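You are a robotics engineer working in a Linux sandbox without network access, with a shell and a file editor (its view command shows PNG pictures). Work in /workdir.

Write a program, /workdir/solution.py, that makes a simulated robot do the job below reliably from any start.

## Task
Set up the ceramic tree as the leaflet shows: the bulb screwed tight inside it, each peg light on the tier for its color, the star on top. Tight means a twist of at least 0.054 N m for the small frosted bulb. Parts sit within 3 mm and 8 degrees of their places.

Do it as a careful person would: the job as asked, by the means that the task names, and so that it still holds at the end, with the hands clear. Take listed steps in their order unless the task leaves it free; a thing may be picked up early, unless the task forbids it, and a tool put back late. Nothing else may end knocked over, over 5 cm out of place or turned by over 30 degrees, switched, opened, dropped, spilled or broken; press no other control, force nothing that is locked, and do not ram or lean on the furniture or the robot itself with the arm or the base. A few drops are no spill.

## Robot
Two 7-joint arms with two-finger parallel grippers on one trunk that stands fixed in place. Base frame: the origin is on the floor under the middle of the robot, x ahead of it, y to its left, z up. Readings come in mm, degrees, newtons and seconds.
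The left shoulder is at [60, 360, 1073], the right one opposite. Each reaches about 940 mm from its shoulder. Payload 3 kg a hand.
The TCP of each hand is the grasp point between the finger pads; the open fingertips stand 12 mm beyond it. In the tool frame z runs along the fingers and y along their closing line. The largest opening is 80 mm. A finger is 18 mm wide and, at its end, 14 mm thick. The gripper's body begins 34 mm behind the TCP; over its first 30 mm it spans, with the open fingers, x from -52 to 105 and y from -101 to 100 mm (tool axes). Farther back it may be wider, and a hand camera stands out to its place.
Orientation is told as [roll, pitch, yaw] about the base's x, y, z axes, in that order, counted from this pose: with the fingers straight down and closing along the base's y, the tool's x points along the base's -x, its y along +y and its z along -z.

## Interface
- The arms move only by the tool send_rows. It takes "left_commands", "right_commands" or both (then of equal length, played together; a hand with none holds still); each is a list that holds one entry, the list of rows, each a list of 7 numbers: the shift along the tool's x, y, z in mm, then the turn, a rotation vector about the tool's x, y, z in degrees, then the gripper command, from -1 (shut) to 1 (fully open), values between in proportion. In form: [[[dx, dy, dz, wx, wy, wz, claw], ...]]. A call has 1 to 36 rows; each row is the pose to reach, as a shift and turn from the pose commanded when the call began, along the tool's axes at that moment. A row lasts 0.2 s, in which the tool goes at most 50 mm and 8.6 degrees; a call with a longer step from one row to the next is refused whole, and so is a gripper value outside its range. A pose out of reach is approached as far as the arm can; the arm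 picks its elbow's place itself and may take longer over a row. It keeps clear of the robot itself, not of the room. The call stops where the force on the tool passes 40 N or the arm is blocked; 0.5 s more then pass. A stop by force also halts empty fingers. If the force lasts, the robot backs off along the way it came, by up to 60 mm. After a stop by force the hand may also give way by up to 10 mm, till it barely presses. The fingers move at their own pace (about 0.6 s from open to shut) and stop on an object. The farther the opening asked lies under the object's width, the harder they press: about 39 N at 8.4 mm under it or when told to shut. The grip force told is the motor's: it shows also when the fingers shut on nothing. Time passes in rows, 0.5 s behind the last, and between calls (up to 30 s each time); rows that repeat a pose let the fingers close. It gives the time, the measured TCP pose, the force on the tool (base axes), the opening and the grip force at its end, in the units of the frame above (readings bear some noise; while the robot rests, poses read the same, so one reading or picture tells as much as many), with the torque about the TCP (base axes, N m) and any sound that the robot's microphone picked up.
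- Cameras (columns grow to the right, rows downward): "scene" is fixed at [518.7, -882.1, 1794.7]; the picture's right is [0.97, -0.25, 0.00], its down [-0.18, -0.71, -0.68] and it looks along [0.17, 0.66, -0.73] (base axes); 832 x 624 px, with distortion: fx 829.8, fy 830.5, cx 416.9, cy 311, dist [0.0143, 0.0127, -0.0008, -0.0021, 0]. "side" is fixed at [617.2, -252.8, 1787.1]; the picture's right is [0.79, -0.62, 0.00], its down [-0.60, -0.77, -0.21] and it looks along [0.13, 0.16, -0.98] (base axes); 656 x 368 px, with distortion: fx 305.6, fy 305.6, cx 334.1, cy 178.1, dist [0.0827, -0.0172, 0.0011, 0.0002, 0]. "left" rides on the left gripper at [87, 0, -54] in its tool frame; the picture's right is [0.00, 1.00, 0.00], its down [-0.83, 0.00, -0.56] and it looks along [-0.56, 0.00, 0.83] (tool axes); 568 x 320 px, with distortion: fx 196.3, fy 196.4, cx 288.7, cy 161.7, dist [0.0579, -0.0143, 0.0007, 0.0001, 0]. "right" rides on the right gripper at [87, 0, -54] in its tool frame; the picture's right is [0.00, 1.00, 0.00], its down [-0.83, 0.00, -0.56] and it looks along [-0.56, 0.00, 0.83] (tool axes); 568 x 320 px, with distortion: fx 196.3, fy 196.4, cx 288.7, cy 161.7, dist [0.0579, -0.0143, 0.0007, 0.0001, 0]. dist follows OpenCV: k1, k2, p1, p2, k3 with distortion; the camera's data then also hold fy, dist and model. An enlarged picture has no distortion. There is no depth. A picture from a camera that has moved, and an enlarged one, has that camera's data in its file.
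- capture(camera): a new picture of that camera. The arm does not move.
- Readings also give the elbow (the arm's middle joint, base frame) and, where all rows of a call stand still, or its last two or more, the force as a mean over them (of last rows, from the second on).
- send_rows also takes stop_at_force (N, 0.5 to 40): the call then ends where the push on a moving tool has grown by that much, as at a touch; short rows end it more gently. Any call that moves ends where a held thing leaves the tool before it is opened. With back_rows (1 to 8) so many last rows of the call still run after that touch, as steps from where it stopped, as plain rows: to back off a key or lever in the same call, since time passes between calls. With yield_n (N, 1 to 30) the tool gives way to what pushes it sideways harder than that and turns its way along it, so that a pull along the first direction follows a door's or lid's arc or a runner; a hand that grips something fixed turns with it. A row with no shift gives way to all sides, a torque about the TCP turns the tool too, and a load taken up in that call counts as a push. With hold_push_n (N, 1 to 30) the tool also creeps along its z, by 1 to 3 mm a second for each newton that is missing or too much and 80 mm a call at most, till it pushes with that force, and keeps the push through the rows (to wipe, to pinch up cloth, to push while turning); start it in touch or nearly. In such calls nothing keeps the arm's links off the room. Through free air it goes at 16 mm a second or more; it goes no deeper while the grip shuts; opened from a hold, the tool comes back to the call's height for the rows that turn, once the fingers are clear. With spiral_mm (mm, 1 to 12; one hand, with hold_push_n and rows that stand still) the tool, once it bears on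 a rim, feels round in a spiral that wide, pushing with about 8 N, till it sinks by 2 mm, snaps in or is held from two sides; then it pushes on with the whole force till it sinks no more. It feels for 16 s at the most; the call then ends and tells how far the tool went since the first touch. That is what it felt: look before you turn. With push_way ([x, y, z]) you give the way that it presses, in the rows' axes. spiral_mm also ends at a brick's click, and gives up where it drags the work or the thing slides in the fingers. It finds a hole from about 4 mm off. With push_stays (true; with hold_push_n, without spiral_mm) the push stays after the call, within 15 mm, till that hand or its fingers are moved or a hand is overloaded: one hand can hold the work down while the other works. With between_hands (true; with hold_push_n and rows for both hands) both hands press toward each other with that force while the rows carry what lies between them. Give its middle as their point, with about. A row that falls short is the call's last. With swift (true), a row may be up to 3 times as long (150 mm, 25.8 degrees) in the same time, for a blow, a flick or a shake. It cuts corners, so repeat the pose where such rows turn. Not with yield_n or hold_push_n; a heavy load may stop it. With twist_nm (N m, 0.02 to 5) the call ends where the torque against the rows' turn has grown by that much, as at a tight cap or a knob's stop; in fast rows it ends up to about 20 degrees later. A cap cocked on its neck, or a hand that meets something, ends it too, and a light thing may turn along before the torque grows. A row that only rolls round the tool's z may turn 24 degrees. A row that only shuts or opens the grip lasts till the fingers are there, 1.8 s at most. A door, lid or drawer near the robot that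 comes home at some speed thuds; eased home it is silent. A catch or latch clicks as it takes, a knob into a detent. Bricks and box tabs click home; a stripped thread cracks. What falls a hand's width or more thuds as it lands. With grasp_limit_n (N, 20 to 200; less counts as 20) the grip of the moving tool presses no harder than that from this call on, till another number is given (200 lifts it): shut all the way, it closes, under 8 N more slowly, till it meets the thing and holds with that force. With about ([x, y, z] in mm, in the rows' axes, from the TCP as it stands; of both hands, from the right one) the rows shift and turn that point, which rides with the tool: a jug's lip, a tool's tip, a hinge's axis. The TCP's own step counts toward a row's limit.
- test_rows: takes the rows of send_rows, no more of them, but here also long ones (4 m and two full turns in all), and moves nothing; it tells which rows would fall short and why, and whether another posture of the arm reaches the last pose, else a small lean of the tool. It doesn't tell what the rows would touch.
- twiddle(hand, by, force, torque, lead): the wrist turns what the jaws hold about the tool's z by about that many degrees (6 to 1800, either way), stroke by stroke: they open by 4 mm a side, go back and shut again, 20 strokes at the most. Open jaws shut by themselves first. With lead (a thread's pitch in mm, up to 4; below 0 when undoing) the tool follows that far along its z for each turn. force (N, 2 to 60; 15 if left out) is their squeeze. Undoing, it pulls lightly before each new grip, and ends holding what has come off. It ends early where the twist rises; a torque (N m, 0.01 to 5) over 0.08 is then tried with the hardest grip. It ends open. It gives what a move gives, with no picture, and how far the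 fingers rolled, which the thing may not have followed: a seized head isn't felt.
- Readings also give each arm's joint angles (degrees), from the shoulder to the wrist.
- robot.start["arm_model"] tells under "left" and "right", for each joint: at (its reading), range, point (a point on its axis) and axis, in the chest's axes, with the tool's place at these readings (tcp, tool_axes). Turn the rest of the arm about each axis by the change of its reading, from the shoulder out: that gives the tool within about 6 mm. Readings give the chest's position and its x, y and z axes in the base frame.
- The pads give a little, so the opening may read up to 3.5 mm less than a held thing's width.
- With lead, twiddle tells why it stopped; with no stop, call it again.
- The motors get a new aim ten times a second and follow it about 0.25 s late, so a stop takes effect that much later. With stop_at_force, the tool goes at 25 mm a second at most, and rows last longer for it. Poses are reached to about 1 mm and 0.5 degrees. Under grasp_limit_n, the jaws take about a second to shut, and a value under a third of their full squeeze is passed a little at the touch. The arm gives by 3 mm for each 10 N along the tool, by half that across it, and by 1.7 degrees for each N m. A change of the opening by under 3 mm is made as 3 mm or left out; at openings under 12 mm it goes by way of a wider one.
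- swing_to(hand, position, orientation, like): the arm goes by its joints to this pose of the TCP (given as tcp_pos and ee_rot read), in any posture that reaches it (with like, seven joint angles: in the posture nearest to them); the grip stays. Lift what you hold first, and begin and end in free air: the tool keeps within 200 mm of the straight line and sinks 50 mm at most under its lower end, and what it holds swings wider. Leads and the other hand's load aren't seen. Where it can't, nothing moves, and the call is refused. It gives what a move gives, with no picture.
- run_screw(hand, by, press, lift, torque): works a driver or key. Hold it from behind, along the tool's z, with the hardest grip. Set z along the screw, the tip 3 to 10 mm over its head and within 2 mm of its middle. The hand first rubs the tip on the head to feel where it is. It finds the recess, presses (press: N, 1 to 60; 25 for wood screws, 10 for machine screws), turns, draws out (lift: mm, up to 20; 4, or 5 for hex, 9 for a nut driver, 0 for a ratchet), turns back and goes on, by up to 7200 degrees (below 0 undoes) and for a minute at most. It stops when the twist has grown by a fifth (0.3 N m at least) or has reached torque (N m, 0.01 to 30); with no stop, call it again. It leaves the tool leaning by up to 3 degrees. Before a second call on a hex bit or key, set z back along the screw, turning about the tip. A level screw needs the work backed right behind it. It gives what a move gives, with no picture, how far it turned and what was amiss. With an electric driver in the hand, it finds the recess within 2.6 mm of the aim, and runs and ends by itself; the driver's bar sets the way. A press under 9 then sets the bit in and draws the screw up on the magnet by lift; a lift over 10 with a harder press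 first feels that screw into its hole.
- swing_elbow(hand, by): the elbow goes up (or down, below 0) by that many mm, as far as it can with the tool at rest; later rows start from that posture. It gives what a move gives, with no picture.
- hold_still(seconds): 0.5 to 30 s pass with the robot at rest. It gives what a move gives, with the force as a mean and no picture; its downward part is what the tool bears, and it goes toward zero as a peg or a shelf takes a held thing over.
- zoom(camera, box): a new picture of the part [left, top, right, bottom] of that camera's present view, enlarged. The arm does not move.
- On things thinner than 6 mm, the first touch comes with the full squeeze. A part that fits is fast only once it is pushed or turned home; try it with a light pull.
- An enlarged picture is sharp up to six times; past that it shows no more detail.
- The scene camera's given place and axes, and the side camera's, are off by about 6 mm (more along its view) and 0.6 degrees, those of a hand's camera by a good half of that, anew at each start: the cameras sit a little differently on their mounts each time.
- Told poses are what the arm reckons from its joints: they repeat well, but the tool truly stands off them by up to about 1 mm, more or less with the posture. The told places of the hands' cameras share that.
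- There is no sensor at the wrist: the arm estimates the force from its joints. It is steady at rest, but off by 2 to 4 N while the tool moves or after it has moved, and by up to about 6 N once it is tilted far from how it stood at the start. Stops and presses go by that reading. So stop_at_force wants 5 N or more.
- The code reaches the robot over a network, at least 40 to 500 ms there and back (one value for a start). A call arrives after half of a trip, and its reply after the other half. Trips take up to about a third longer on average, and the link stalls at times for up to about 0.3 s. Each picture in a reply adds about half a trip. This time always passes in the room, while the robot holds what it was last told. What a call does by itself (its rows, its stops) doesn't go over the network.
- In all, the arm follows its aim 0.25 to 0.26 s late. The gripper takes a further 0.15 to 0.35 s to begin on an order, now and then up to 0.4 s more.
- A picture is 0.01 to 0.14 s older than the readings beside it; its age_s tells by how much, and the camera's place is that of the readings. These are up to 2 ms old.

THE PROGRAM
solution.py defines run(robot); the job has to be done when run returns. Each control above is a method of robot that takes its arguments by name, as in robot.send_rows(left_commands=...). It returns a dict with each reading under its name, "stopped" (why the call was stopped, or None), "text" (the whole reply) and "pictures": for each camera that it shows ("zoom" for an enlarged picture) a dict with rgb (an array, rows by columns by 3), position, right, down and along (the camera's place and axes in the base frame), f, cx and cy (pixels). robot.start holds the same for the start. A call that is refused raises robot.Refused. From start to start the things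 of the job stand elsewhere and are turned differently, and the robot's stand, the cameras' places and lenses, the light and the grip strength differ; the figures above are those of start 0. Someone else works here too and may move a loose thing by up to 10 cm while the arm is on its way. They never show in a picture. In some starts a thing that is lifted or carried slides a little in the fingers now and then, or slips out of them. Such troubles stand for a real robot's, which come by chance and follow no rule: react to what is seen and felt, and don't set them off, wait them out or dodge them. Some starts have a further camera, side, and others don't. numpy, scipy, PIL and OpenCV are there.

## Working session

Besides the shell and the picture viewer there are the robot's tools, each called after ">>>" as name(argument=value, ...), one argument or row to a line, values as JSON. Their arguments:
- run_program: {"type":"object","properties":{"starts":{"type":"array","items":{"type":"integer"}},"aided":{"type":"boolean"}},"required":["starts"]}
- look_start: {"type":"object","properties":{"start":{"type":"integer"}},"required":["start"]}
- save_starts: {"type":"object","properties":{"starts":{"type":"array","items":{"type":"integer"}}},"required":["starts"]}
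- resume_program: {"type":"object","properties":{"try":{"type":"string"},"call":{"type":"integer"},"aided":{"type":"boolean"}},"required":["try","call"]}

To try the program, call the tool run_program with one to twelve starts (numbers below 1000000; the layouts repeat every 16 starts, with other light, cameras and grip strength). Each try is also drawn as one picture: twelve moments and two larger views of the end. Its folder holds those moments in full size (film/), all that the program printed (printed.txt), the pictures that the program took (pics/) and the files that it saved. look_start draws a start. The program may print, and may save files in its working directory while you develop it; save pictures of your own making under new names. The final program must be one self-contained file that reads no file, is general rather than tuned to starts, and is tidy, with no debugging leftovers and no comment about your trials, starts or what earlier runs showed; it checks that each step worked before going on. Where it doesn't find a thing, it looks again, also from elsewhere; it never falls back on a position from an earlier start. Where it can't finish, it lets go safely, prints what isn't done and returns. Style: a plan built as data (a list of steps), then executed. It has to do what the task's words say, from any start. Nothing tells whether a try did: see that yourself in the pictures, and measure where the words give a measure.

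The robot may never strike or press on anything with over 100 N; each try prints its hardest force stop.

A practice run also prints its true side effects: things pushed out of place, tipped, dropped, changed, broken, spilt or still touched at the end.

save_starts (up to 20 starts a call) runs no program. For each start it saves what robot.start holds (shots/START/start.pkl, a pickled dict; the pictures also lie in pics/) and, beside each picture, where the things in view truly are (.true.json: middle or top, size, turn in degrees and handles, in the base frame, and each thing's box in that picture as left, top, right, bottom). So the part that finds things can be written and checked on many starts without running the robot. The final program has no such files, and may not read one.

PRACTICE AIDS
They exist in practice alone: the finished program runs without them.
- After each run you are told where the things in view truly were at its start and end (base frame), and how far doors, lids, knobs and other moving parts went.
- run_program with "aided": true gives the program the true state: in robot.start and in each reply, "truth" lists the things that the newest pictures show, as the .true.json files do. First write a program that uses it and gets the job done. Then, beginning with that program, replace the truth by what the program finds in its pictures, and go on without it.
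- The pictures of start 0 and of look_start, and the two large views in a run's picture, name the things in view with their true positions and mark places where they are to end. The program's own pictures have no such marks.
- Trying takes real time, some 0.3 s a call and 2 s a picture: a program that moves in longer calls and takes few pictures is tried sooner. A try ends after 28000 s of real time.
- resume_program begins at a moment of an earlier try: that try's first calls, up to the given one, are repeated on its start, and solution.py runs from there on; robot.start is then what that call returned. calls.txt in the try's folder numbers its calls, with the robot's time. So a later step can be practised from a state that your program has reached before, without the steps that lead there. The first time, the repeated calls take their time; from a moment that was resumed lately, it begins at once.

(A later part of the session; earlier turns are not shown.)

```bash
cd /workdir; cat src/g_job.py | head -420
```

```text
# ------------------------------------------------------------------------------------------------ the job

# Where the left hand takes its overviews, as (x, y, z, pitch, yaw) from under its shoulder; the right one mirrors them.
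# Each further round is gone through only if the rounds before it did not show all parts.
OVERVIEWS = [
    [(540, -30, 27, 0, 0), (540, -250, 27, 0, 0), (670, -160, 7, 12, 0)],
    [(640, 80, 27, 0, -50), (660, -300, 17, -12, -35), (480, -140, 27, 8, 0)],
]
PATIENCE = 70       # how many acts may pass with no part gained; one that ends in trouble counts as five
TROUBLES = (Trouble, ValueError, IndexError, cv2.error)     # the last three come of pictures that show nothing usable


class Job:
    def __init__(self, robot):
        self.hands = [Hand(robot, name) for name in ("left", "right")]
        self.scene = Scene(self.hands)
        self.site = self.tree_origin = None
        self.calibrated = self.surveyed = self.tight = self.inspected = False

    # .......................................................................................... getting about

    def travel(self, hand, tool):
        load = load_balls(hand.load.kind, hand.grasp) if hand.load else None
        if self.scene.ground is None:
            stops = [tool]
        else:
            stops = self.scene.space(hand.load).route(hand, hand.grip, hand.tool, tool, load)
        if stops is None:
            raise Trouble("there is no free way")
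        hand.way_out = []
        hand.move(*stops, speed=HANDLING[hand.load.kind].speed if hand.load else 45)

    def go_home(self, hand):
        if not hand.at_home():
            self.travel(hand, hand.home)
            hand.ease_posture()

    def make_way_for(self, hand):
        for other in self.hands:
            if other is not hand:
                self.go_home(other)

    # .......................................................................................... seeing

    def calibrate(self):
        """Raises both hands over everything and finds how their cameras sit."""
        for hand in self.hands:
            hand.opening = 50
            hand.move(shifted(hand.tool, max(hand.home[2, 3] - hand.tool[2, 3], 0) * UP), hand.home)
            hand.ease_posture()
        for hand in self.hands:
            for tool in self.overviews(hand, OVERVIEWS[0] + OVERVIEWS[1]):
                hand.move(tool)
                if hand.calibrate():
                    break
            self.go_home(hand)
        self.calibrated = True

    @staticmethod
    def overviews(hand, places):
        return [tool_frame(hand.shoulder + [x, y * hand.side, z], (0, pitch, yaw * hand.side))
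                for x, y, z, pitch, yaw in places]

    def survey(self):
        """Finds all parts anew, and looks from more places while one is missing; a bulb may not show on the stand."""
        views = []
        for places in OVERVIEWS:
            for hand in self.hands:
                self.make_way_for(hand)
                for tool in self.overviews(hand, places):
                    self.travel(hand, tool)
                    views.append(hand.zoom(WIDE_WINDOW))
            if self.identify(views):
                break
        if self.scene.ground is None:
            raise Trouble("the stand and the tree are not in sight")
        if not any(part.kind == "bulb" for part in self.scene.parts):
            self.scene.parts.append(Part("bulb", self.scene.seats("bulb")[1][0]))
        self.surveyed = True

    def identify(self, views):
        """Brings the scene up to date with the overviews, and tells whether they show all parts."""
        scene = self.scene
        heights = np.arange(600, 900, 3) if scene.ground is None else scene.ground.height + np.arange(-3, 13, 3)
        stand = search_stand(views, heights)
        if stand is None and scene.ground is None:
            return False
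        table = stand.pose[2, 3] if scene.ground is None else scene.ground.height
        tree = search_tree(views, table + np.array([0, BOARD_LOW, TREE_SEAT]), [stand] if stand else [])
        if tree is None:
            return False
        self.renew(stand, tree, table)
        for kind, count in COUNTS.items():
            missing = count - sum(part.kind == kind for part in scene.parts)
            scene.parts += search(kind, missing, views, scene.parts, table, (-6, 230 if scene.ground else 28))
        if scene.ground is None:
            lows = [part.lowest() for part in scene.parts if abs(part.lowest() - table) < 7]
            scene.ground = Ground(views, scene.parts, (table + np.median(lows)) / 2)
        scene.ground.follow_boards(views, scene.parts)
        scene.level(scene.ground.height)
        return len(scene.parts) == 2 + sum(COUNTS.values())

    def renew(self, stand, tree, table):
        """Takes over new poses of the stand and the tree, with all that is set into them, and forgets the rest."""
        scene = self.scene
        scene.parts = [part for part in scene.parts if part.base or part.kind not in COUNTS] or [stand, tree]
        old_stand, old_tree = scene.one("stand"), scene.one("tree")
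        if scene.riders(old_tree) and abs(wrapped(yaw_of(tree.pose) - yaw_of(old_tree.pose))) > 90:
            tree.pose = tree.pose @ frame(yaw=180)
        old_tree.base = old_stand if abs(tree.pose[2, 3] - table - TREE_SEAT) < 4.5 else None
        if old_tree.base:
            offset = (place_of(tree.pose) - place_of(old_stand.pose)) * [1, 1, 0]
            scene.set_pose(old_stand, shifted(old_stand.pose, offset))
        elif stand:
            scene.set_pose(old_stand, stand.pose)
        scene.set_pose(old_tree, tree.pose)

    def locate(self, part, views, reach, play=2.0):
        """Corrects a part's pose from close views, and searches round it if they don't show it there."""
        parts, table = self.scene.parts, self.scene.ground.height
        pose, agreed = fit_resting(views, part, parts, table, play, reach)
        if agreed < 0.65 and (part.base is None or part.kind in BIG_PARTS):
            found = search_near(views, part, parts, table)
            other, more = fit_resting(views, part, parts, table, 2.0, 3.0, found) if found else (pose, 0)
            if more > max(agreed + 0.15, 0.78 * (part.kind in BIG_PARTS)):
                pose, agreed = other, more
        if agreed < 0.5:
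            raise Trouble(f"the {part.kind} part is not where it was")
        self.scene.set_pose(part, pose)

    def check_load(self, hand, view):
        """Corrects how the held part lies in the fingers, if the picture tells that clearly."""
        part = Part(hand.load.kind, view.tool @ hand.grasp)
        pose, agreed = fit_part([view], part, held_guesses(part, view.tool), self.scene.riders(hand.load), held=True)
        if agreed > 0.5:
            hand.grasp = inv(view.tool) @ pose

    @staticmethod
    def look_at(hand, part, margin):
        pose = hand.tool @ hand.grasp if part is hand.load else part.pose
        return hand.look(carry(pose, part.shape.balls[:, :3]), margin)

    @staticmethod
    def look_at_seat(hand, seat):
        """A picture of the held part and of what lies round its seat."""
        held = Part(hand.load.kind, hand.tool @ hand.grasp)
        return hand.look(np.vstack([carry(seat, ring(*HANDLING[held.kind].sight, 6)), *held.hulls()]), 6)

    def look_down_on(self, hand, seat):
        """A wide picture of what lies round a seat; a low camera, which sees the rims edge on, is swung up for it."""
        start, load = hand.tool, load_balls(hand.load.kind, hand.grasp)
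        lack = elevation(axis_of(start @ hand.mount)) + 30
        tools = np.array([start @ frame(pitch=lack * share) for share in (0.33, 0.67, 1)])
        costs = self.scene.space(hand.load).cost(hand, hand.grip, tools, [(0, 0)], load)
        free = tools[np.maximum.accumulate(costs) < 2]
        swings = lack > 10 and len(free) and hand.can_follow(free)
        if swings:
            hand.move(free[-1], speed=20)
        view = hand.look(carry(seat, ring(*HANDLING[hand.load.kind].sight, 6)), 30)
        if swings:
            hand.move(start, speed=20)
        return view

    def look_round(self, part):
        """Close views of a small part from two sides."""
        views = []
        for hand, tool in self.scene.vantages(part):
            self.make_way_for(hand)
            self.travel(hand, tool)
            views.append(self.look_at(hand, part, 20))
        return views

    def unexamined(self):
        return [part for part in self.scene.loose(*COUNTS)
                if not part.examined and (not part.upright or self.scene.seat_near(part) is not None)]

    def examine(self):
        """Finds out just how a loose part lies, or whether it is in its seat after all."""
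        scene, part = self.scene, self.unexamined()[0]
        views, seat = self.look_round(part), scene.seat_near(part)
        with scene.supposing([] if seat is None else [(part, seat)]):
            seated = seat is not None and (not views or self.sits_well(views, part))
        if seated:
            part.pose, part.base = seat, scene.seats(part.kind)[0]
        elif views:
            self.locate(part, views, 5.0, 3.0)
            part.pose = shifted(part.pose, max(scene.ground.height - part.lowest(), 0) * UP)
        part.examined = True

    def peek(self, hand, part, tools):
        """Corrects a part's pose from the first of these tool poses at which there is room."""
        costs = self.scene.space().cost(hand, hand.grip, np.array(tools), [(0, 0)])
        self.travel(hand, tools[np.argmax(costs < costs.min() + 0.3)])
        self.locate(part, [self.look_at(hand, part, 8)], 5.0)

    # .......................................................................................... handling

    def reach_for(self, move):
        """Brings the open fingers round a part, looking twice on the way; gives up if the part is not as planned."""
        hand, part, planned, views = move.hand, move.part, move.take, []
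        mark = part.base if part.kind == "bulb" and part.base else part
        hand.grip, hand.opening = move.grip, move.grip.opening
        self.travel(hand, backed(planned, LOOKS[0]))
        for back, reach, speed in ((LOOKS[1], 5.0, 25), (0, 2.5, 8 if part.upright else 2)):
            views.append(self.look_at(hand, mark, 8))
            self.locate(mark, views, reach)
            if max(apart(move.take, planned)) > 8:
                return False
            hand.move(backed(move.take, back), speed=speed, exact=not back)
        return True

    def pick(self, move):
        """Shuts the fingers on the part that they stand round, and lifts it."""
        hand, part, grip, scene = move.hand, move.part, move.grip, self.scene
        hand.set_fingers(0, grasp_limit_n=HANDLING[part.kind].force)
        if not grip.width - 3.5 < hand.width < grip.width + 3 + abs(grip.skew) / 8:
            raise Trouble(f"the fingers missed the {part.kind} part")
        if abs(part.lowest() - scene.ground.height) < 4.4 and part.upright:
            scene.level(0.7 * scene.ground.height + 0.3 * part.lowest())
        hand.load, hand.source = part, (hand.tool, part.pose, lift_of(move))
        hand.grasp = inv(hand.tool) @ part.pose if grip.direct else inv(move.spin @ grip.tool)
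        hand.move(backed(hand.tool, rise=lift_of(move)), speed=10)
        part.past += (part.middle,)
        if part.base is not move.base:
            part.base = None

    def bring_over(self, hand, goal, hover):
        """Carries the held part to where its goal is in sight."""
        self.travel(hand, first_aim(goal @ inv(hand.grasp), hand.load.kind, hover))

    def hold_over(self, hand, goal, height, speed, lead_in=False, exact=False):
        """Brings the held part to this height above its goal."""
        over = backed(goal @ inv(hand.grasp), rise=height)
        if self.scene.space(hand.load).arm_gaps(hand, hand.grip, over[None])[0] < -3:
            raise Trouble(f"there is no room to set the {hand.load.kind} part down as it is held")
        way = [backed(over, *stop) for stop in LEAD_IN[::2] if lead_in and hand.load.kind not in BIG_PARTS]
        hand.move(*way[:1], over, speed=speed, exact=exact)
        if lead_in:
            hand.way_out = [over, *way]

    def set_down(self, hand, goal, hover):
        """Sets the held part on the table, or the tree on its stand."""
        self.bring_over(hand, goal, hover)
        if hand.load.kind in BIG_PARTS:
            self.check_load(hand, self.look_at(hand, hand.load, 8))
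        self.hold_over(hand, goal, hover, 20, lead_in=True, exact=True)
        self.hold_over(hand, goal, -0.3, 6 if hover > 20 else 3)
        if hand.miss(goal @ inv(hand.grasp)) > 4:
            raise Trouble(f"the {hand.load.kind} part did not go all the way down")
        self.let_go(hand, goal)

    def insert(self, hand, base, seat):
        """Aims the held part at its hole by sight, feels its way in, and lets it go; `seat` is in the base's frame."""
        hover, probe, drop = HANDLING[hand.load.kind].heights
        for nudge in (0, -1.8, 1.8, -3.5, 3.5):
            self.bring_over(hand, base.pose @ seat, hover)
            self.check_load(hand, self.look_at(hand, hand.load, 8))
            overview = self.look_down_on(hand, base.pose @ seat)
            self.locate(base, [overview], 4.0, 1.5)
            self.hold_over(hand, base.pose @ seat, hover, 20, lead_in=True)
            view = self.look_at_seat(hand, base.pose @ seat)
            self.check_load(hand, view)
            self.locate(base, [overview, view], 2.5, 1.0)
            goal = shifted(base.pose @ seat, nudge * unit((place_of(hand.tool) - view.eye) * [1, 1, 0]))
            self.hold_over(hand, goal, hover, 10, exact=True)
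            self.hold_over(hand, goal, probe, 3)
            if self.height_over(hand, base, seat) < probe + 2.7:
                self.hold_over(hand, goal, drop, 3)
                if hand.miss(goal @ inv(hand.grasp)) < drop + 3.8:
                    self.let_go(hand, base.pose @ seat)
                    return
            self.hold_over(hand, goal, hover, 5)
            hand.move(*hand.way_out, speed=20)
        raise Trouble(f"the {hand.load.kind} part does not go into its hole")

    def height_over(self, hand, base, seat):
        """How far the held part is above its seat, though it may have slid and the base given way under it."""
        view = self.look_at_seat(hand, base.pose @ seat)
        held, base_pose = Part(hand.load.kind, view.tool @ hand.grasp), base.pose
        pose, _ = fit_part([view], held, held_guesses(held, view.tool)[:1], held=True, sunk=True)
        if base.kind == "tree":
            base_pose, _ = fit_part([view], base, [Guess(base.pose, (1.5, 1.5, 1.5, 3, 3, 1), 4.0)], self.scene.parts)
        return (inv(base_pose @ seat) @ pose)[2, 3]

    def let_go(self, hand, pose):
        self.scene.set_pose(hand.load, pose)
        hand.load.examined, hand.load, hand.way_out = False, None, []
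        hand.set_fingers(hand.grip.opening)
        hand.move(backed(hand.tool, RETREAT), speed=20)

    def sits_well(self, views, part):
        """Whether the pictures show a part in its seat; the bulb may have been screwed in deeper."""
        lean = 0.6 if part.kind in BIG_PARTS else 3
        guesses = [Guess(shifted(part.pose, -sink * UP), (1, 1, 2, lean, lean, 2), 3.0)
                   for sink in ((0, 4, 8) if part.kind == "bulb" else (0,))]
        pose, agreed = fit_part(views, part, guesses, self.scene.parts, sunk=True)
        shift = Part(part.kind, pose).middle - part.middle
        return agreed > 0.5 and norm(shift[:2]) < 5.5 and shift[2] < 3.2 and tilt_of(inv(part.pose) @ pose) < 9

    def confirm(self, part):
        """Takes a closer look at a part that does not seem to be in its seat."""
        views = [] if part.kind in BIG_PARTS else self.look_round(part)
        if not (views and self.sits_well(views, part)):
            part.base = None
            raise Trouble(f"the {part.kind} part is not in its seat")

    def choose(self, moves):
        """The first of the moves that has a free way and that the arm can follow."""
        for move in moves[:8]:
            self.make_way_for(move.hand)
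            way = self.scene.way(move)
            if way and move.hand.can_follow(way):
                return move
        return None

    def transfer(self, moves):
        """Carries out the best of the moves, and tells whether there was one."""
        move = self.choose(moves)
        if move is None:
            return False
        hand, part = move.hand, move.part
        seat = inv(self.scene.footing(move.base)) @ move.goal @ inv(move.spin)
        if part.kind == "tree" and part.base is None:
            self.peek(hand, move.base, [backed(move.give, rise=rise) for rise in range(-100, 61, 40)])
        with hand.minding(move.take):
            if not self.reach_for(move):
                return True
            self.pick(move)
        with hand.minding(move.give):
            self.place(move, seat)
        return True

    def place(self, move, seat):
        """Sets the held part down at a pose that is given in its footing's frame, and sees how it rests."""
        hand, part, base = move.hand, move.part, move.base
        goal = self.scene.footing(base) @ seat
        if base and part.kind != "tree":
            self.insert(hand, base, seat)
        else:
            self.set_down(hand, frame(place_of(part.pose), yaw=yaw_of(goal)) if part.base else goal, move.hover)
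        part.base = base
        if part.upright:
            view = self.look_at(hand, part, 12 if base else 20)
            if base and not self.sits_well([view], part):
                self.confirm(part)
            if base is None or part.kind == "tree":
                self.locate(part, [view], 3.0)

    def park(self, part, avoid=()):
        return self.transfer(self.scene.parking_moves(part, self.site, avoid))

    def unblock(self, part, places, possible):
        """Parks a small part that keeps something from being possible, and tells whether it did."""
        if possible():
            return False
        small = [other for other in self.scene.loose("bulb", *PEG_COLOURS) if other is not part]
        small.sort(key=lambda other: min(norm(other.middle - place) for place in places))
        for count in range(1, min(len(small), 6) + 1):
            with self.scene.supposing(without=small[:count]):
                if not possible():
                    continue
            return any(self.park(other, places) for other in reversed(small[:count]))
        return False

    def recover(self):
        """Puts down what is held, frees the hands and has the table surveyed again."""
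        self.surveyed = self.inspected = False
        for hand in self.hands:
            if hand.load and hand.width > 3:
                with suppress(*TROUBLES):
                    self.put_back(hand)
            hand.load = None
            if not hand.at_home():
                with suppress(Trouble):
                    hand.set_fingers(max(hand.opening, hand.grip.opening))
                    if hand.tool[2, 3] < hand.home[2, 3] - 60:
                        hand.move(backed(hand.tool, 35), speed=15)

    def put_back(self, hand):
        """Sets the held part down gently at a free spot, or else where it came from."""
        places, (_, _, rise) = self.scene.resting_places(hand), hand.source
        with suppress(Trouble):
            hand.move(*hand.way_out or [hand.tool], speed=6)
        for tool in places:
            with suppress(Trouble):
                if hand.miss(backed(tool, rise=rise)) > 25:
                    self.travel(hand, backed(tool, rise=rise))
                hand.move(backed(tool, rise=rise), speed=6)
                hand.feel_to(tool)
                return

    # .......................................................................................... the steps

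    def at_site(self):
        stand = self.scene.one("stand")
        if self.scene.riders(stand):
            self.site = place_of(stand.pose).copy()
        return self.site is not None and norm((self.site - place_of(stand.pose))[:2]) < 15

    def mounted(self, kind):
        return sum(part.kind == kind and part.base is not None for part in self.scene.parts) == COUNTS.get(kind, 1)

    def bring_stand(self):
        """Clears a site within reach of both arms and sets the stand there."""
        scene, stand = self.scene, self.scene.one("stand")
        if self.site is None:
            self.site = scene.choose_site()
            return
        self.site[2] = scene.ground.height
        goals = frame(self.site) @ SPINS
        under = [part for part in scene.loose("bulb", *PEG_COLOURS)
                 if cdist(part.balls()[:, :2], self.site[None, :2]).min() < 80]
        if under:
            self.clear(under)
        elif not (self.free(scene.stranded(self.site)) or self.transfer(scene.moves(stand, goals))
                  or self.unblock(stand, [stand.middle, self.site], lambda: scene.moves(stand, goals))):
            self.site = None
            raise Trouble("the stand can't be moved")
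```

```bash
cd /workdir; sed -n 420,600p src/g_job.py; cat src/f_scene.py
```

```text
            raise Trouble("the stand can't be moved")

    def free(self, parts):
        """Parks one of these parts, or else one that is in their way, and tells whether it did."""
        def can_hold(part):
            return lambda: any(self.scene.holds(part, direct=False))

        return (any(self.park(part) for part in parts)
                or any(self.unblock(part, [part.middle], can_hold(part)) for part in parts))

    def clear(self, parts):
        """Gets one of these parts out of a tight place; if there is no other way, the tree is set aside for that."""
        if self.free(parts):
            return
        moves = self.scene.unmounting_moves(parts, self.site, self.tree_origin) if self.mounted("tree") else []
        if not self.transfer(moves):
            raise Trouble(f"the {parts[0].kind} part can't be picked up")
        self.free(parts)

    def mount(self, kind):
        """Sets one more part of this kind into its seat, or makes that possible; tight moves come last."""
        scene = self.scene
        base, _ = scene.seats(kind)
        parts = sorted(scene.loose(kind), key=lambda part: norm(part.middle - base.middle))
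        if not parts:
            raise Trouble(f"no loose {kind} part is in sight")
        for tight in (False, True):
            if any(self.transfer(scene.seat_moves(part, tight)) for part in parts):
                return
            turned = scene.best_turn(parts, tight) if base.kind == "tree" else None
            if turned is not None and self.transfer(scene.moves(base, turned[None], base.base)):
                return
        if not any(self.unblock(part, [part.middle, base.middle], lambda: scene.seat_moves(part)) for part in parts):
            self.clear(parts)

    def mount_tree(self):
        self.tree_origin = place_of(self.scene.one("tree").pose)
        if not self.free(self.scene.stranded(self.site)):
            self.mount("tree")

    def screw_bulb(self):
        """Runs the bulb in, then tightens it with a push that keeps the stand from turning along."""
        stand, bulb = self.scene.one("stand"), self.scene.one("bulb")
        moves = self.scene.screw_moves()
        if not moves:
            raise Trouble("there is no room to turn the bulb")
        hand = moves[0].hand
        self.make_way_for(hand)
        with hand.minding(moves[0].take):
            if not self.reach_for(moves[0]):
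                return
            start, excess = moves[0].take, bulb.pose[2, 3] - stand.pose[2, 3] - BULB_HOME
            left = min(excess + 1.5, BULB_LOOSE - BULB_HOME) / BULB_LEAD * 360
            for _ in range(3):
                if left > 100:
                    reply = hand.act("twiddle", hand=hand.name, by=float(left), force=12, lead=BULB_LEAD)
                    left -= abs(reply["fingers rolled"])
                    hand.move(shifted(start, (place_of(hand.tool) - place_of(start)) * UP), exact=True)
            tight = any(self.tighten(hand, backed(start, -excess)) > 1.3 * BULB_TWIST for _ in range(6))
            self.scene.set_pose(bulb, stand.pose @ frame(BULB_HOME * UP))
            hand.move(backed(hand.tool, LOOKS[0]), speed=25)
            self.locate(stand, [self.look_at(hand, stand, 15)], 4.0)
            if self.bulb_excess() > 3 or not tight:
                raise Trouble("the bulb is not tight yet")
        self.tight = True

    def bulb_excess(self):
        """How far the bulb stands out of the socket, as seen from the side."""
        stand, bulb = self.scene.one("stand"), self.scene.one("bulb")
        guesses = [Guess(shifted(bulb.pose, rise * UP), (1.5, 1.5, 2, 0, 0, 0), 3.0) for rise in (0, 4, 8)]
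        pose, agreed = fit_part(self.look_round(bulb), bulb, guesses, self.scene.parts, sunk=True)
        if agreed < 0.4:
            bulb.base = None
            raise Trouble("the bulb is not in the socket")
        bulb.pose = frame([*place_of(stand.pose)[:2], pose[2, 3]])
        return pose[2, 3] - self.scene.ground.height - BULB_HOME

    @staticmethod
    def tighten(hand, start):
        """Turns the bulb on, at most till the lightly shut fingers slip, and gives the twist that they had on it."""
        hand.move(start, exact=True)
        hand.set_fingers(0, grasp_limit_n=22)
        hand.send([hand.aim @ frame(yaw=turn) for turn in range(5, 121, 5)], hold_push_n=7)
        twist = hand.reading("ft_torque")[2]
        hand.set_fingers(SCREW_GRIP.opening)
        return twist - hand.reading("ft_torque")[2]

    def inspect(self):
        """Looks the finished tree over from both sides."""
        scene, views = self.scene, []
        tree = scene.one("tree")
        for hand in self.hands:
            self.make_way_for(hand)
            for x, y, yaw in ((-60, 0, 0), (0, 90, -70)):
                tool = tool_frame(place_of(tree.pose) + [x, y * hand.side, 320], (0, 0, yaw * hand.side))
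                if np.isfinite(hand.strain(tool)):
                    self.travel(hand, tool)
                    views.append(hand.look(np.vstack(hulls_of([tree, *scene.riders(tree)])), 10))
        doubtful = []
        for view in views:
            self.locate(tree, [view], 5.0)
            doubtful.append({part for part in scene.riders(tree) if not self.sits_well([view], part)})
        for part in set.intersection(*doubtful) if doubtful else ():
            self.confirm(part)
        self.inspected = True

    def hands_clear(self):
        return all(hand.at_home() for hand in self.hands)

    def clear_hands(self):
        for hand in self.hands:
            self.go_home(hand)

    def progress(self):
        return self.tight + sum(part.base is not None for part in self.scene.parts)


@dataclass
class Step:
    name: str
    done: callable
    act: callable
    asked: bool = True      # whether the task asks for it, or it only serves the other steps


def plan_for(job):
    """The steps in the leaflet's order.  An act does one piece of its step; the first step not done comes next."""
    def mounting(name, kind):
        return Step(name, lambda: job.mounted(kind), lambda: job.mount(kind))

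    return [
        Step("calibrate the hand cameras", lambda: job.calibrated, job.calibrate, False),
        Step("find the parts", lambda: job.surveyed, job.survey, False),
        Step("look closely at the parts that lie", lambda: not job.unexamined(), job.examine, False),
        Step("set the stand within reach", job.at_site, job.bring_stand, False),
        mounting("set the bulb into the socket", "bulb"),
        Step("screw the bulb tight", lambda: job.tight, job.screw_bulb),
        Step("set the tree on the stand", lambda: job.mounted("tree"), job.mount_tree),
        *[mounting(f"set the {colour} pegs into their tier", colour) for colour in PEG_COLOURS],
        mounting("set the star on top", "star"),
        Step("look the tree over", lambda: job.inspected, job.inspect),
        Step("take the hands away", job.hands_clear, job.clear_hands),
    ]


def run(robot):
    job = Job(robot)
    plan, progress, patience = plan_for(job), 0, PATIENCE
    while patience > 0 and (step := next((step for step in plan if not step.done()), None)):
        try:
            step.act()
            patience -= 1
        except TROUBLES as trouble:
            print(f"Could not {step.name}: {trouble}.")
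            patience -= 5
            job.recover()
        if job.progress() > progress:
            progress, patience = job.progress(), PATIENCE
    with suppress(*TROUBLES):
        job.clear_hands()
    left = [step.name for step in plan if step.asked and not step.done()]
    print(f"Not done: {'; '.join(left)}." if left else "The tree is set up.")


# ------------------------------------------------------------------------------------------------ planning

COUNTS = {"star": 1, "bulb": 1, **{tier.colour: tier.holes for tier in TIERS[:3]}}
LOOKS = (80.0, 25.0)        # how far back from its grip a part is looked at
LEAD_IN = [(0, 0, 32), (5, 26, 32), (10, 52, 32)]     # the way back from over a seat to where it is first looked at
RETREAT = 55.0
VANTAGE_LEANS = [(0, False), (20, False), (35, False), (25, True), (45, True)]
TIGHT = 3.5                 # the cost from which on a move leaves little room


@dataclass(eq=False)
class Move:
    """A planned transfer; `spin` turns the part's frame as the grip needs it, and `goal` is for that frame."""
    hand: Hand
    part: Part
    grip: Grip
    spin: np.ndarray
    goal: np.ndarray
    base: Part
    cost: float

    @property
    def take(self):
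        return self.part.pose @ self.spin @ self.grip.approach

    @property
    def give(self):
        return self.goal @ self.grip.tool

    @property
    def hover(self):
        return hover_over(self.part, self.base)


def hover_over(part, base):
    if base and part.base is base:
        return 5.0
    return HANDLING[part.kind].heights[0] if base else 12.0


class Scene:
    """What is known about the things on the table, and which moves that allows."""

    def __init__(self, hands):
        self.hands, self.parts, self.ground = hands, [], None

    def one(self, kind):
        for part in self.parts:
            if part.kind == kind:
                return part
        raise Trouble(f"no {kind} is in sight")

    def loose(self, *kinds):
        return [part for part in self.parts if part.kind in kinds and part.base is None]

    def riders(self, part):
        return [rider for other in self.parts if other.base is part for rider in (other, *self.riders(other))]

    def set_pose(self, part, pose):
        for rider in self.riders(part):
            rider.pose = pose @ inv(part.pose) @ rider.pose
        part.pose = pose

    def level(self, height):
        """Sets the table's height, and lets the parts that are about there rest on it, on a board or in its holes."""
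        self.ground.height = height
        for part in self.parts:
            standing = (0, BOARD_HIGH - STEM) if part.kind in PEG_COLOURS else (0,)
            for rise in standing if part.upright else (0, BOARD_LOW, BOARD_HIGH):
                if part.base is None and abs(height + rise - part.lowest()) < 4.4:
                    self.set_pose(part, shifted(part.pose, (height + rise - part.lowest()) * UP))

    @contextmanager
    def supposing(self, poses=(), without=()):
        """For a while, some parts are elsewhere and others are gone."""
        before = [(part, part.pose) for part in self.parts]
        for part, pose in poses:
            self.set_pose(part, pose)
        self.parts = [part for part in self.parts if part not in without]
        try:
            yield
        finally:
            self.parts = [part for part, _ in before]
            for part, pose in before:
                part.pose = pose

    def space(self, carried=None):
        """The space among the parts; for a carried part, without it, what it bears and what it turns in."""
        gone = [carried, *self.riders(carried)] if carried else []
        if carried and carried.kind == "tree" and carried.base:
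            gone += [carried.base, *self.riders(carried.base)]
        return Space(self.ground, [part for part in self.parts if part not in gone])

    def seats(self, kind, tight=True):
        """The part that takes one of this kind, and the poses in it that are still free.

        A peg's pose tells from which side the hand comes: from straight outside, or if `tight` also from farther round.
        """
        if kind == "bulb":
            return self.one("stand"), self.one("stand").pose @ frame(BULB_LOOSE * UP) @ SPINS
        if kind == "tree":
            return self.one("stand"), self.one("stand").pose @ frame(TREE_SEAT * UP) @ SPINS[::2]
        tree, tier = self.one("tree"), next(tier for tier in TIERS if tier.colour == kind)
        taken = [place_of(inv(tree.pose) @ part.pose) for part in self.riders(tree)]
        feet = [foot for foot in tier.mouths() - STEM * UP if all(norm(foot - other) > 15 for other in taken)]
        if kind == "star":
            return tree, tree.pose @ frame(feet[0]) @ SPINS[::12]
        asides = range(-45, 46, 15) if tight else (-14, -7, 0, 7, 14)
        poses = [frame(foot, yaw=bearing(-foot) + aside) for foot in feet for aside in asides]
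        return tree, tree.pose @ np.array(poses)

    def seat_near(self, part):
        """The free seat that a loose part may be in, to judge by where it is; None if there is none."""
        _, seats = self.seats(part.kind)
        gaps = norm(carry(seats, [part.shape.middle * UP])[:, 0] - part.middle, axis=1)
        return seats[np.argmin(gaps + apart(seats, part.pose)[1] / 1000)] if gaps.min() < 16 else None

    def footing(self, base):
        """The frame that a place to set a part down keeps to: the base's, or else the table's."""
        return base.pose if base else frame(self.ground.height * UP)

    @staticmethod
    def pick_costs(space, hand, grip, kind, poses):
        lift = HANDLING[kind].lift
        stops = [(back, 0) for back in (80, 55, 30, 15, 0)] + [(0, lift / 2), (0, lift)]
        return space.cost(hand, grip, poses @ grip.approach, stops, load_balls(kind, inv(grip.tool)))

    @staticmethod
    def place_costs(space, hand, grip, kind, goals, hover):
        stops = [(RETREAT, 0), (RETREAT / 2, 0), (0, 0), (0, hover / 2), (0, hover)]
        if kind not in BIG_PARTS:
            stops += [np.add(stop, (0, hover, 0)) for stop in LEAD_IN]
        return space.cost(hand, grip, goals @ grip.tool, stops, load_balls(kind, inv(grip.tool)))

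    def holds(self, part, direct=True):
        """Yields, the better grips first, each (hand, grip, poses, costs) with which the part can be picked up."""
        space = self.space(part)
        for grip in HANDLING[part.kind].grips(part.upright, direct):
            poses = equal_poses(part, levelled=not grip.direct)
            for hand in self.hands:
                costs = self.pick_costs(space, hand, grip, part.kind, poses)
                if np.isfinite(costs).any():
                    yield hand, grip, poses[np.isfinite(costs)], costs[np.isfinite(costs)]

    def ready(self, part):
        """Whether the part can be picked up so that it can go straight to its seat."""
        return any(costs.min() < 2 for _, _, _, costs in self.holds(part))

    def moves(self, part, goals, base=None):
        """The ways to bring a part to one of the goals, the best first."""
        space, found = self.space(part), []
        for hand, grip, poses, picks in self.holds(part, direct=base is not None):
            if found and grip.handicap > min(move.cost for move in found):
                break
            aims = goals @ levelling(part) if grip.levels else goals
            places = self.place_costs(space, hand, grip, part.kind, aims, hover_over(part, base))
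            turns = hand.roll(poses @ grip.approach)[:, None] - hand.roll(aims @ grip.tool)
            costs = grip.handicap + picks[:, None] + places + np.abs(turns) / 500
            for pick, place in zip(*np.unravel_index(np.argsort(costs, axis=None)[:3], costs.shape)):
                if np.isfinite(costs[pick, place]):
                    spin = inv(part.pose) @ poses[pick]
                    found.append(Move(hand, part, grip, spin, aims[place], base, costs[pick, place]))
        return sorted(found, key=lambda move: move.cost)

    def vantages(self, part):
        """Up to two (hand, tool pose) from which a small part is in plain sight, from different sides."""
        space, options = self.space(part), []
        for hand, (lean, flipped) in itertools.product(self.hands, VANTAGE_LEANS):
            tools = backed(frame(part.middle) @ SPINS[::2] @ hold(lean, 0, flipped=flipped), LOOKS[0])
            sight = balls_at(np.linspace(place_of(hand.mount), LOOKS[0] * UP, 14, endpoint=False), 2)
            ways = unit(part.middle - place_of(tools @ hand.mount))
            costs = space.cost(hand, hand.grip, tools, [(0, 0)], sight) + np.abs(elevation(ways) + 40) / 50
            options += [option for option in zip(costs, ways, itertools.repeat(hand), tools) if np.isfinite(option[0])]
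        if not options:
            return []
        _, way, hand, tool = min(options, key=lambda option: option[0])
        costs = [cost + 3 * abs(other_way @ way - 0.4) + 0.6 * (other is not hand)
                 for cost, other_way, other, _ in options]
        return [(hand, tool), options[np.argmin(costs)][2:]]

    def seat_moves(self, part, tight=True):
        base, seats = self.seats(part.kind, tight)
        return [move for move in self.moves(part, seats, base) if tight or move.cost < TIGHT]

    def way(self, move):
        """All stops of a move from where its hand is now; None if things are in the way."""
        hand, grip, part = move.hand, move.grip, move.part
        take, give = move.take, move.give
        lifted, aimed = backed(take, rise=lift_of(move)), first_aim(give, part.kind, move.hover)
        there = self.space().route(hand, grip, hand.tool, backed(take, LOOKS[0]))
        over = there and self.space(part).route(hand, grip, lifted, aimed, load_balls(part.kind, inv(grip.tool)))
        return over and [*there, take, lifted, *over, give, backed(give, RETREAT)]

    def best_turn(self, parts, tight):
        """A pose of the tree on its stand that lets one of these parts be set in, with many more seats in reach."""
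        tree, kind = self.one("tree"), parts[0].kind
        usable = {(hand, grip) for part in parts for hand, grip, _, _ in itertools.islice(self.holds(part), 4)}

        def merit(pose):
            with self.supposing([(tree, pose)]):
                space, (_, seats) = self.space(), self.seats(kind, tight)
                costs = np.min([self.place_costs(space, hand, grip, kind, seats, HANDLING[kind].heights[0])
                                for hand, grip in usable], axis=0)
                _, holes = np.unique(place_of(seats).round(), axis=0, return_inverse=True)
            return sum(max(0.0, 1 - costs[holes == hole].min() / 5) for hole in set(holes))

        poses = frame(place_of(tree.pose), yaw=yaw_of(tree.base.pose)) @ SPINS[::2]
        turns = np.abs(wrapped(yaw_of(poses) - yaw_of(tree.pose)))
        merits = np.array([merit(pose) if usable and turn > 15 else 0 for pose, turn in zip(poses, turns)])
        for k in [k for k in np.argsort(turns / 2000 - merits) if merits[k] > 0][:4]:
            with self.supposing([(tree, poses[k])]):
                if any(self.way(move) for part in parts for move in self.seat_moves(part, tight)[:3]):
                    return poses[k]
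        return None

    def finished(self, site):
        """Supposes the stand at the site with the tree on it, unless they are there already."""
        stand, tree = self.one("stand"), self.one("tree")
        there = tree.base and norm(place_of(tree.pose) - place_of(stand.pose)) < TREE_SEAT + 10
        return self.supposing([] if there else [(stand, frame(site)), (tree, frame(site + TREE_SEAT * UP))])

    def at_turn_of(self, part, site):
        """Supposes the stand and the tree where they will be when this small part's turn comes."""
        return self.supposing([(self.one("stand"), frame(site))]) if part.kind == "bulb" else self.finished(site)

    def stranded(self, site):
        """The small parts that could not be picked up any more when their turn comes, whichever others go first."""
        left, gone = [part for part in self.loose(*COUNTS) if part.kind != "star" or not part.upright], []
        while True:
            before = len(gone)
            for part in left:
                with self.at_turn_of(part, site), self.supposing(without=gone):
                    gone += [part] if self.ready(part) else []
            left = [part for part in left if part not in gone]
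            if len(gone) == before:
                return left

    def screw_moves(self):
        """The ways to take the bulb from above with room to turn it, the best first."""
        bulb, found = self.one("bulb"), []
        space, poses = self.space(bulb), frame(place_of(bulb.pose)) @ SPINS
        for hand in self.hands:
            costs = space.cost(hand, SCREW_GRIP, poses @ SCREW_GRIP.tool, [(80, 0), (40, 0), (0, 0), (-8, 0)])
            costs = np.max([np.roll(costs, step) for step in range(-1, 11)], axis=0)
            found += [Move(hand, bulb, SCREW_GRIP, inv(bulb.pose) @ pose, pose, None, cost)
                      for pose, cost in zip(poses, costs) if np.isfinite(cost)]
        return sorted(found, key=lambda move: move.cost)

    def suits(self, site):
        """Whether the whole job can be done with the stand at this site, once the small parts are out of the way."""
        stand, tree, bulb, star = (self.one(kind) for kind in ("stand", "tree", "bulb", "star"))
        with self.supposing(without=self.loose(*PEG_COLOURS)):
            with self.supposing([(stand, frame(site)), (bulb, frame(site + BULB_LOOSE * UP))]):
                if not (self.screw_moves() and self.moves(tree, self.seats("tree")[1], stand)):
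                    return False
                with self.finished(site):
                    if not self.ready(star):
                        return False
            with self.supposing(without=[bulb]):
                return norm(site - place_of(stand.pose)) < 10 or bool(self.moves(stand, frame(site) @ SPINS))

    def spots(self, step):
        """Places all over the table, with their level distances from the shoulders."""
        spots = lattice((220, step), (480, step), (0, 1)) + [self.hands[0].shoulder[0] + 620, 0, self.ground.height]
        return spots, cdist(spots[:, :2], [hand.shoulder[:2] for hand in self.hands])

    def choose_site(self):
        """A place for the stand that both arms can work at, with as few small parts to clear away as can be."""
        stand, small = self.one("stand"), self.loose("bulb", *PEG_COLOURS)
        spots, reach = self.spots(10)
        spots[np.argmin(norm(spots - place_of(stand.pose), axis=1))] = place_of(stand.pose)
        good = (reach.min(1) < 765) & (reach.max(1) < 860) & (self.ground.inside(spots) > 80)
        spots, reach = spots[good], reach[good]
        with self.supposing(without=[stand, *self.riders(stand), *small]):
            room = self.space().room(spots)
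        offsets = np.array([part.middle for part in small]).reshape(-1, 1, 3)[..., :2] - spots[:, :2]
        gaps = norm(offsets, axis=2)
        cost = np.sum((gaps < 108) + 0.6 * ((gaps < 200) & (offsets[..., 0] > 20)), axis=0)
        cost += np.maximum(reach - 720, 0).sum(1) / 100 + np.maximum(90 - room, 0) / 20
        cost += norm(spots - place_of(stand.pose), axis=1) > 1
        for k in [k for k in np.argsort(cost) if room[k] > 71][:60]:
            if self.suits(spots[k]):
                return spots[k]
        raise Trouble("there is no room for the stand")

    def resting_places(self, hand):
        """Tool poses at which the held part rests as it did before: at free spots if it is small, and where it was."""
        tool, pose, _ = hand.source
        before, space = Part(hand.load.kind, pose), self.space(hand.load)
        spots, reach = self.spots(20)
        spots = spots[(space.room(spots) > 50) & (self.ground.inside(spots) > 60) & (reach.min(1) < 760)]
        if before.kind in BIG_PARTS or not len(spots):
            return [tool]
        rest = shifted(tool, -np.r_[before.middle[:2], before.lowest()])
        nearest = spots[np.argsort(norm(spots - place_of(hand.tool), axis=1))[:30]]
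        tools = np.vstack([frame(spot) @ SPINS[::2] @ rest for spot in nearest])
        costs = space.cost(hand, hand.grip, tools, [(0, 2), (0, 40), (35, 2)]) + apart(tools, hand.tool)[1] / 90
        return [*(tools[k] for k in np.argsort(costs)[:3] if np.isfinite(costs[k])), tool]

    def parking_moves(self, part, site, avoid=()):
        """The ways to set a small part down, as it stands or lies, where it will be ready for the tree."""
        able = {hand for hand, _, _, _ in self.holds(part, direct=False)}
        if not able:
            return []
        spots, reach = self.spots(20)
        reach = reach[:, [hand in able for hand in self.hands]].min(1)
        good = (reach < 790) & (norm(spots - site, axis=1) > 125)
        good &= self.ground.inside(spots) > (35 if part.upright else 60)
        spots, reach = spots[good], reach[good]
        room = self.space(part).room(spots)
        cost = norm(spots - part.middle, axis=1) / 200 + np.maximum(60 - room, 0) / 15 + np.maximum(reach - 720, 0) / 50
        for place in (part.middle, *part.past, *avoid):
            cost += np.maximum(110 - norm(spots - place, axis=1), 0) / 20
        face = 0 if HANDLING[part.kind].round else np.copysign(90, part.pose[2, 1])
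        rest = np.eye(4) if part.upright else frame(pitch=90) @ frame(-part.shape.middle * UP, yaw=face)
        rest = shifted(rest, -lowest_point(rest, part.shape.balls) * UP)
        order = [k for k in np.argsort(cost) if room[k] > 32]
        for k in order[:15] + order[15:190:5]:
            goals = frame(spots[k]) @ SPINS @ rest
            with self.at_turn_of(part, site):
                space = self.space(part)
                later = np.min([self.pick_costs(space, hand, grip, part.kind, goals) for hand in self.hands
                                for grip in HANDLING[part.kind].grips(part.upright, True)], axis=0)
            later = np.max([np.roll(later, turn) for turn in (-1, 0, 1)], axis=0)
            moves = self.moves(part, goals[later < 1.6]) if later.min() < 1.6 else []
            if moves:
                return moves
        return []

    def unmounting_moves(self, parts, site, origin):
        """The ways to set the tree aside, where it first stood or on the bare table, so that a part can be parked."""
        tree = self.one("tree")
        spots, reach = self.spots(20)
        spots = spots[(self.space(tree).room(spots) > 95) & (self.ground.inside(spots) > 60) & (reach.min(1) < 760)]
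        spots = spots[norm(spots - site, axis=1) > 200]
        for spot in [origin, *spots[np.argsort(-cdist(spots, [parts[0].middle])[:, 0])[::8][:4]]]:
            with self.supposing([(tree, frame(spot))]):
                clear = all(norm((part.middle - spot)[:2]) > 75 for part in self.loose(*COUNTS))
                helps = clear and any(self.parking_moves(part, site) for part in parts)
            moves = self.moves(tree, frame(spot) @ SPINS[::2]) if helps else []
            if moves:
                return moves
        return []


def load_balls(kind, grasp):
    """The balls of a held part in the tool's frame."""
    return Part(kind, grasp).balls()


def lift_of(move):
    if move.part.base:
        return move.hover if move.base else HANDLING[move.part.kind].heights[0]
    return HANDLING[move.part.kind].lift


def first_aim(give, kind, hover):
    """Where the carrying ends: over the goal for the big parts, with a view of it for the small ones."""
    over = backed(give, rise=hover)
    return over if kind in BIG_PARTS else backed(over, *LEAD_IN[-1])
```

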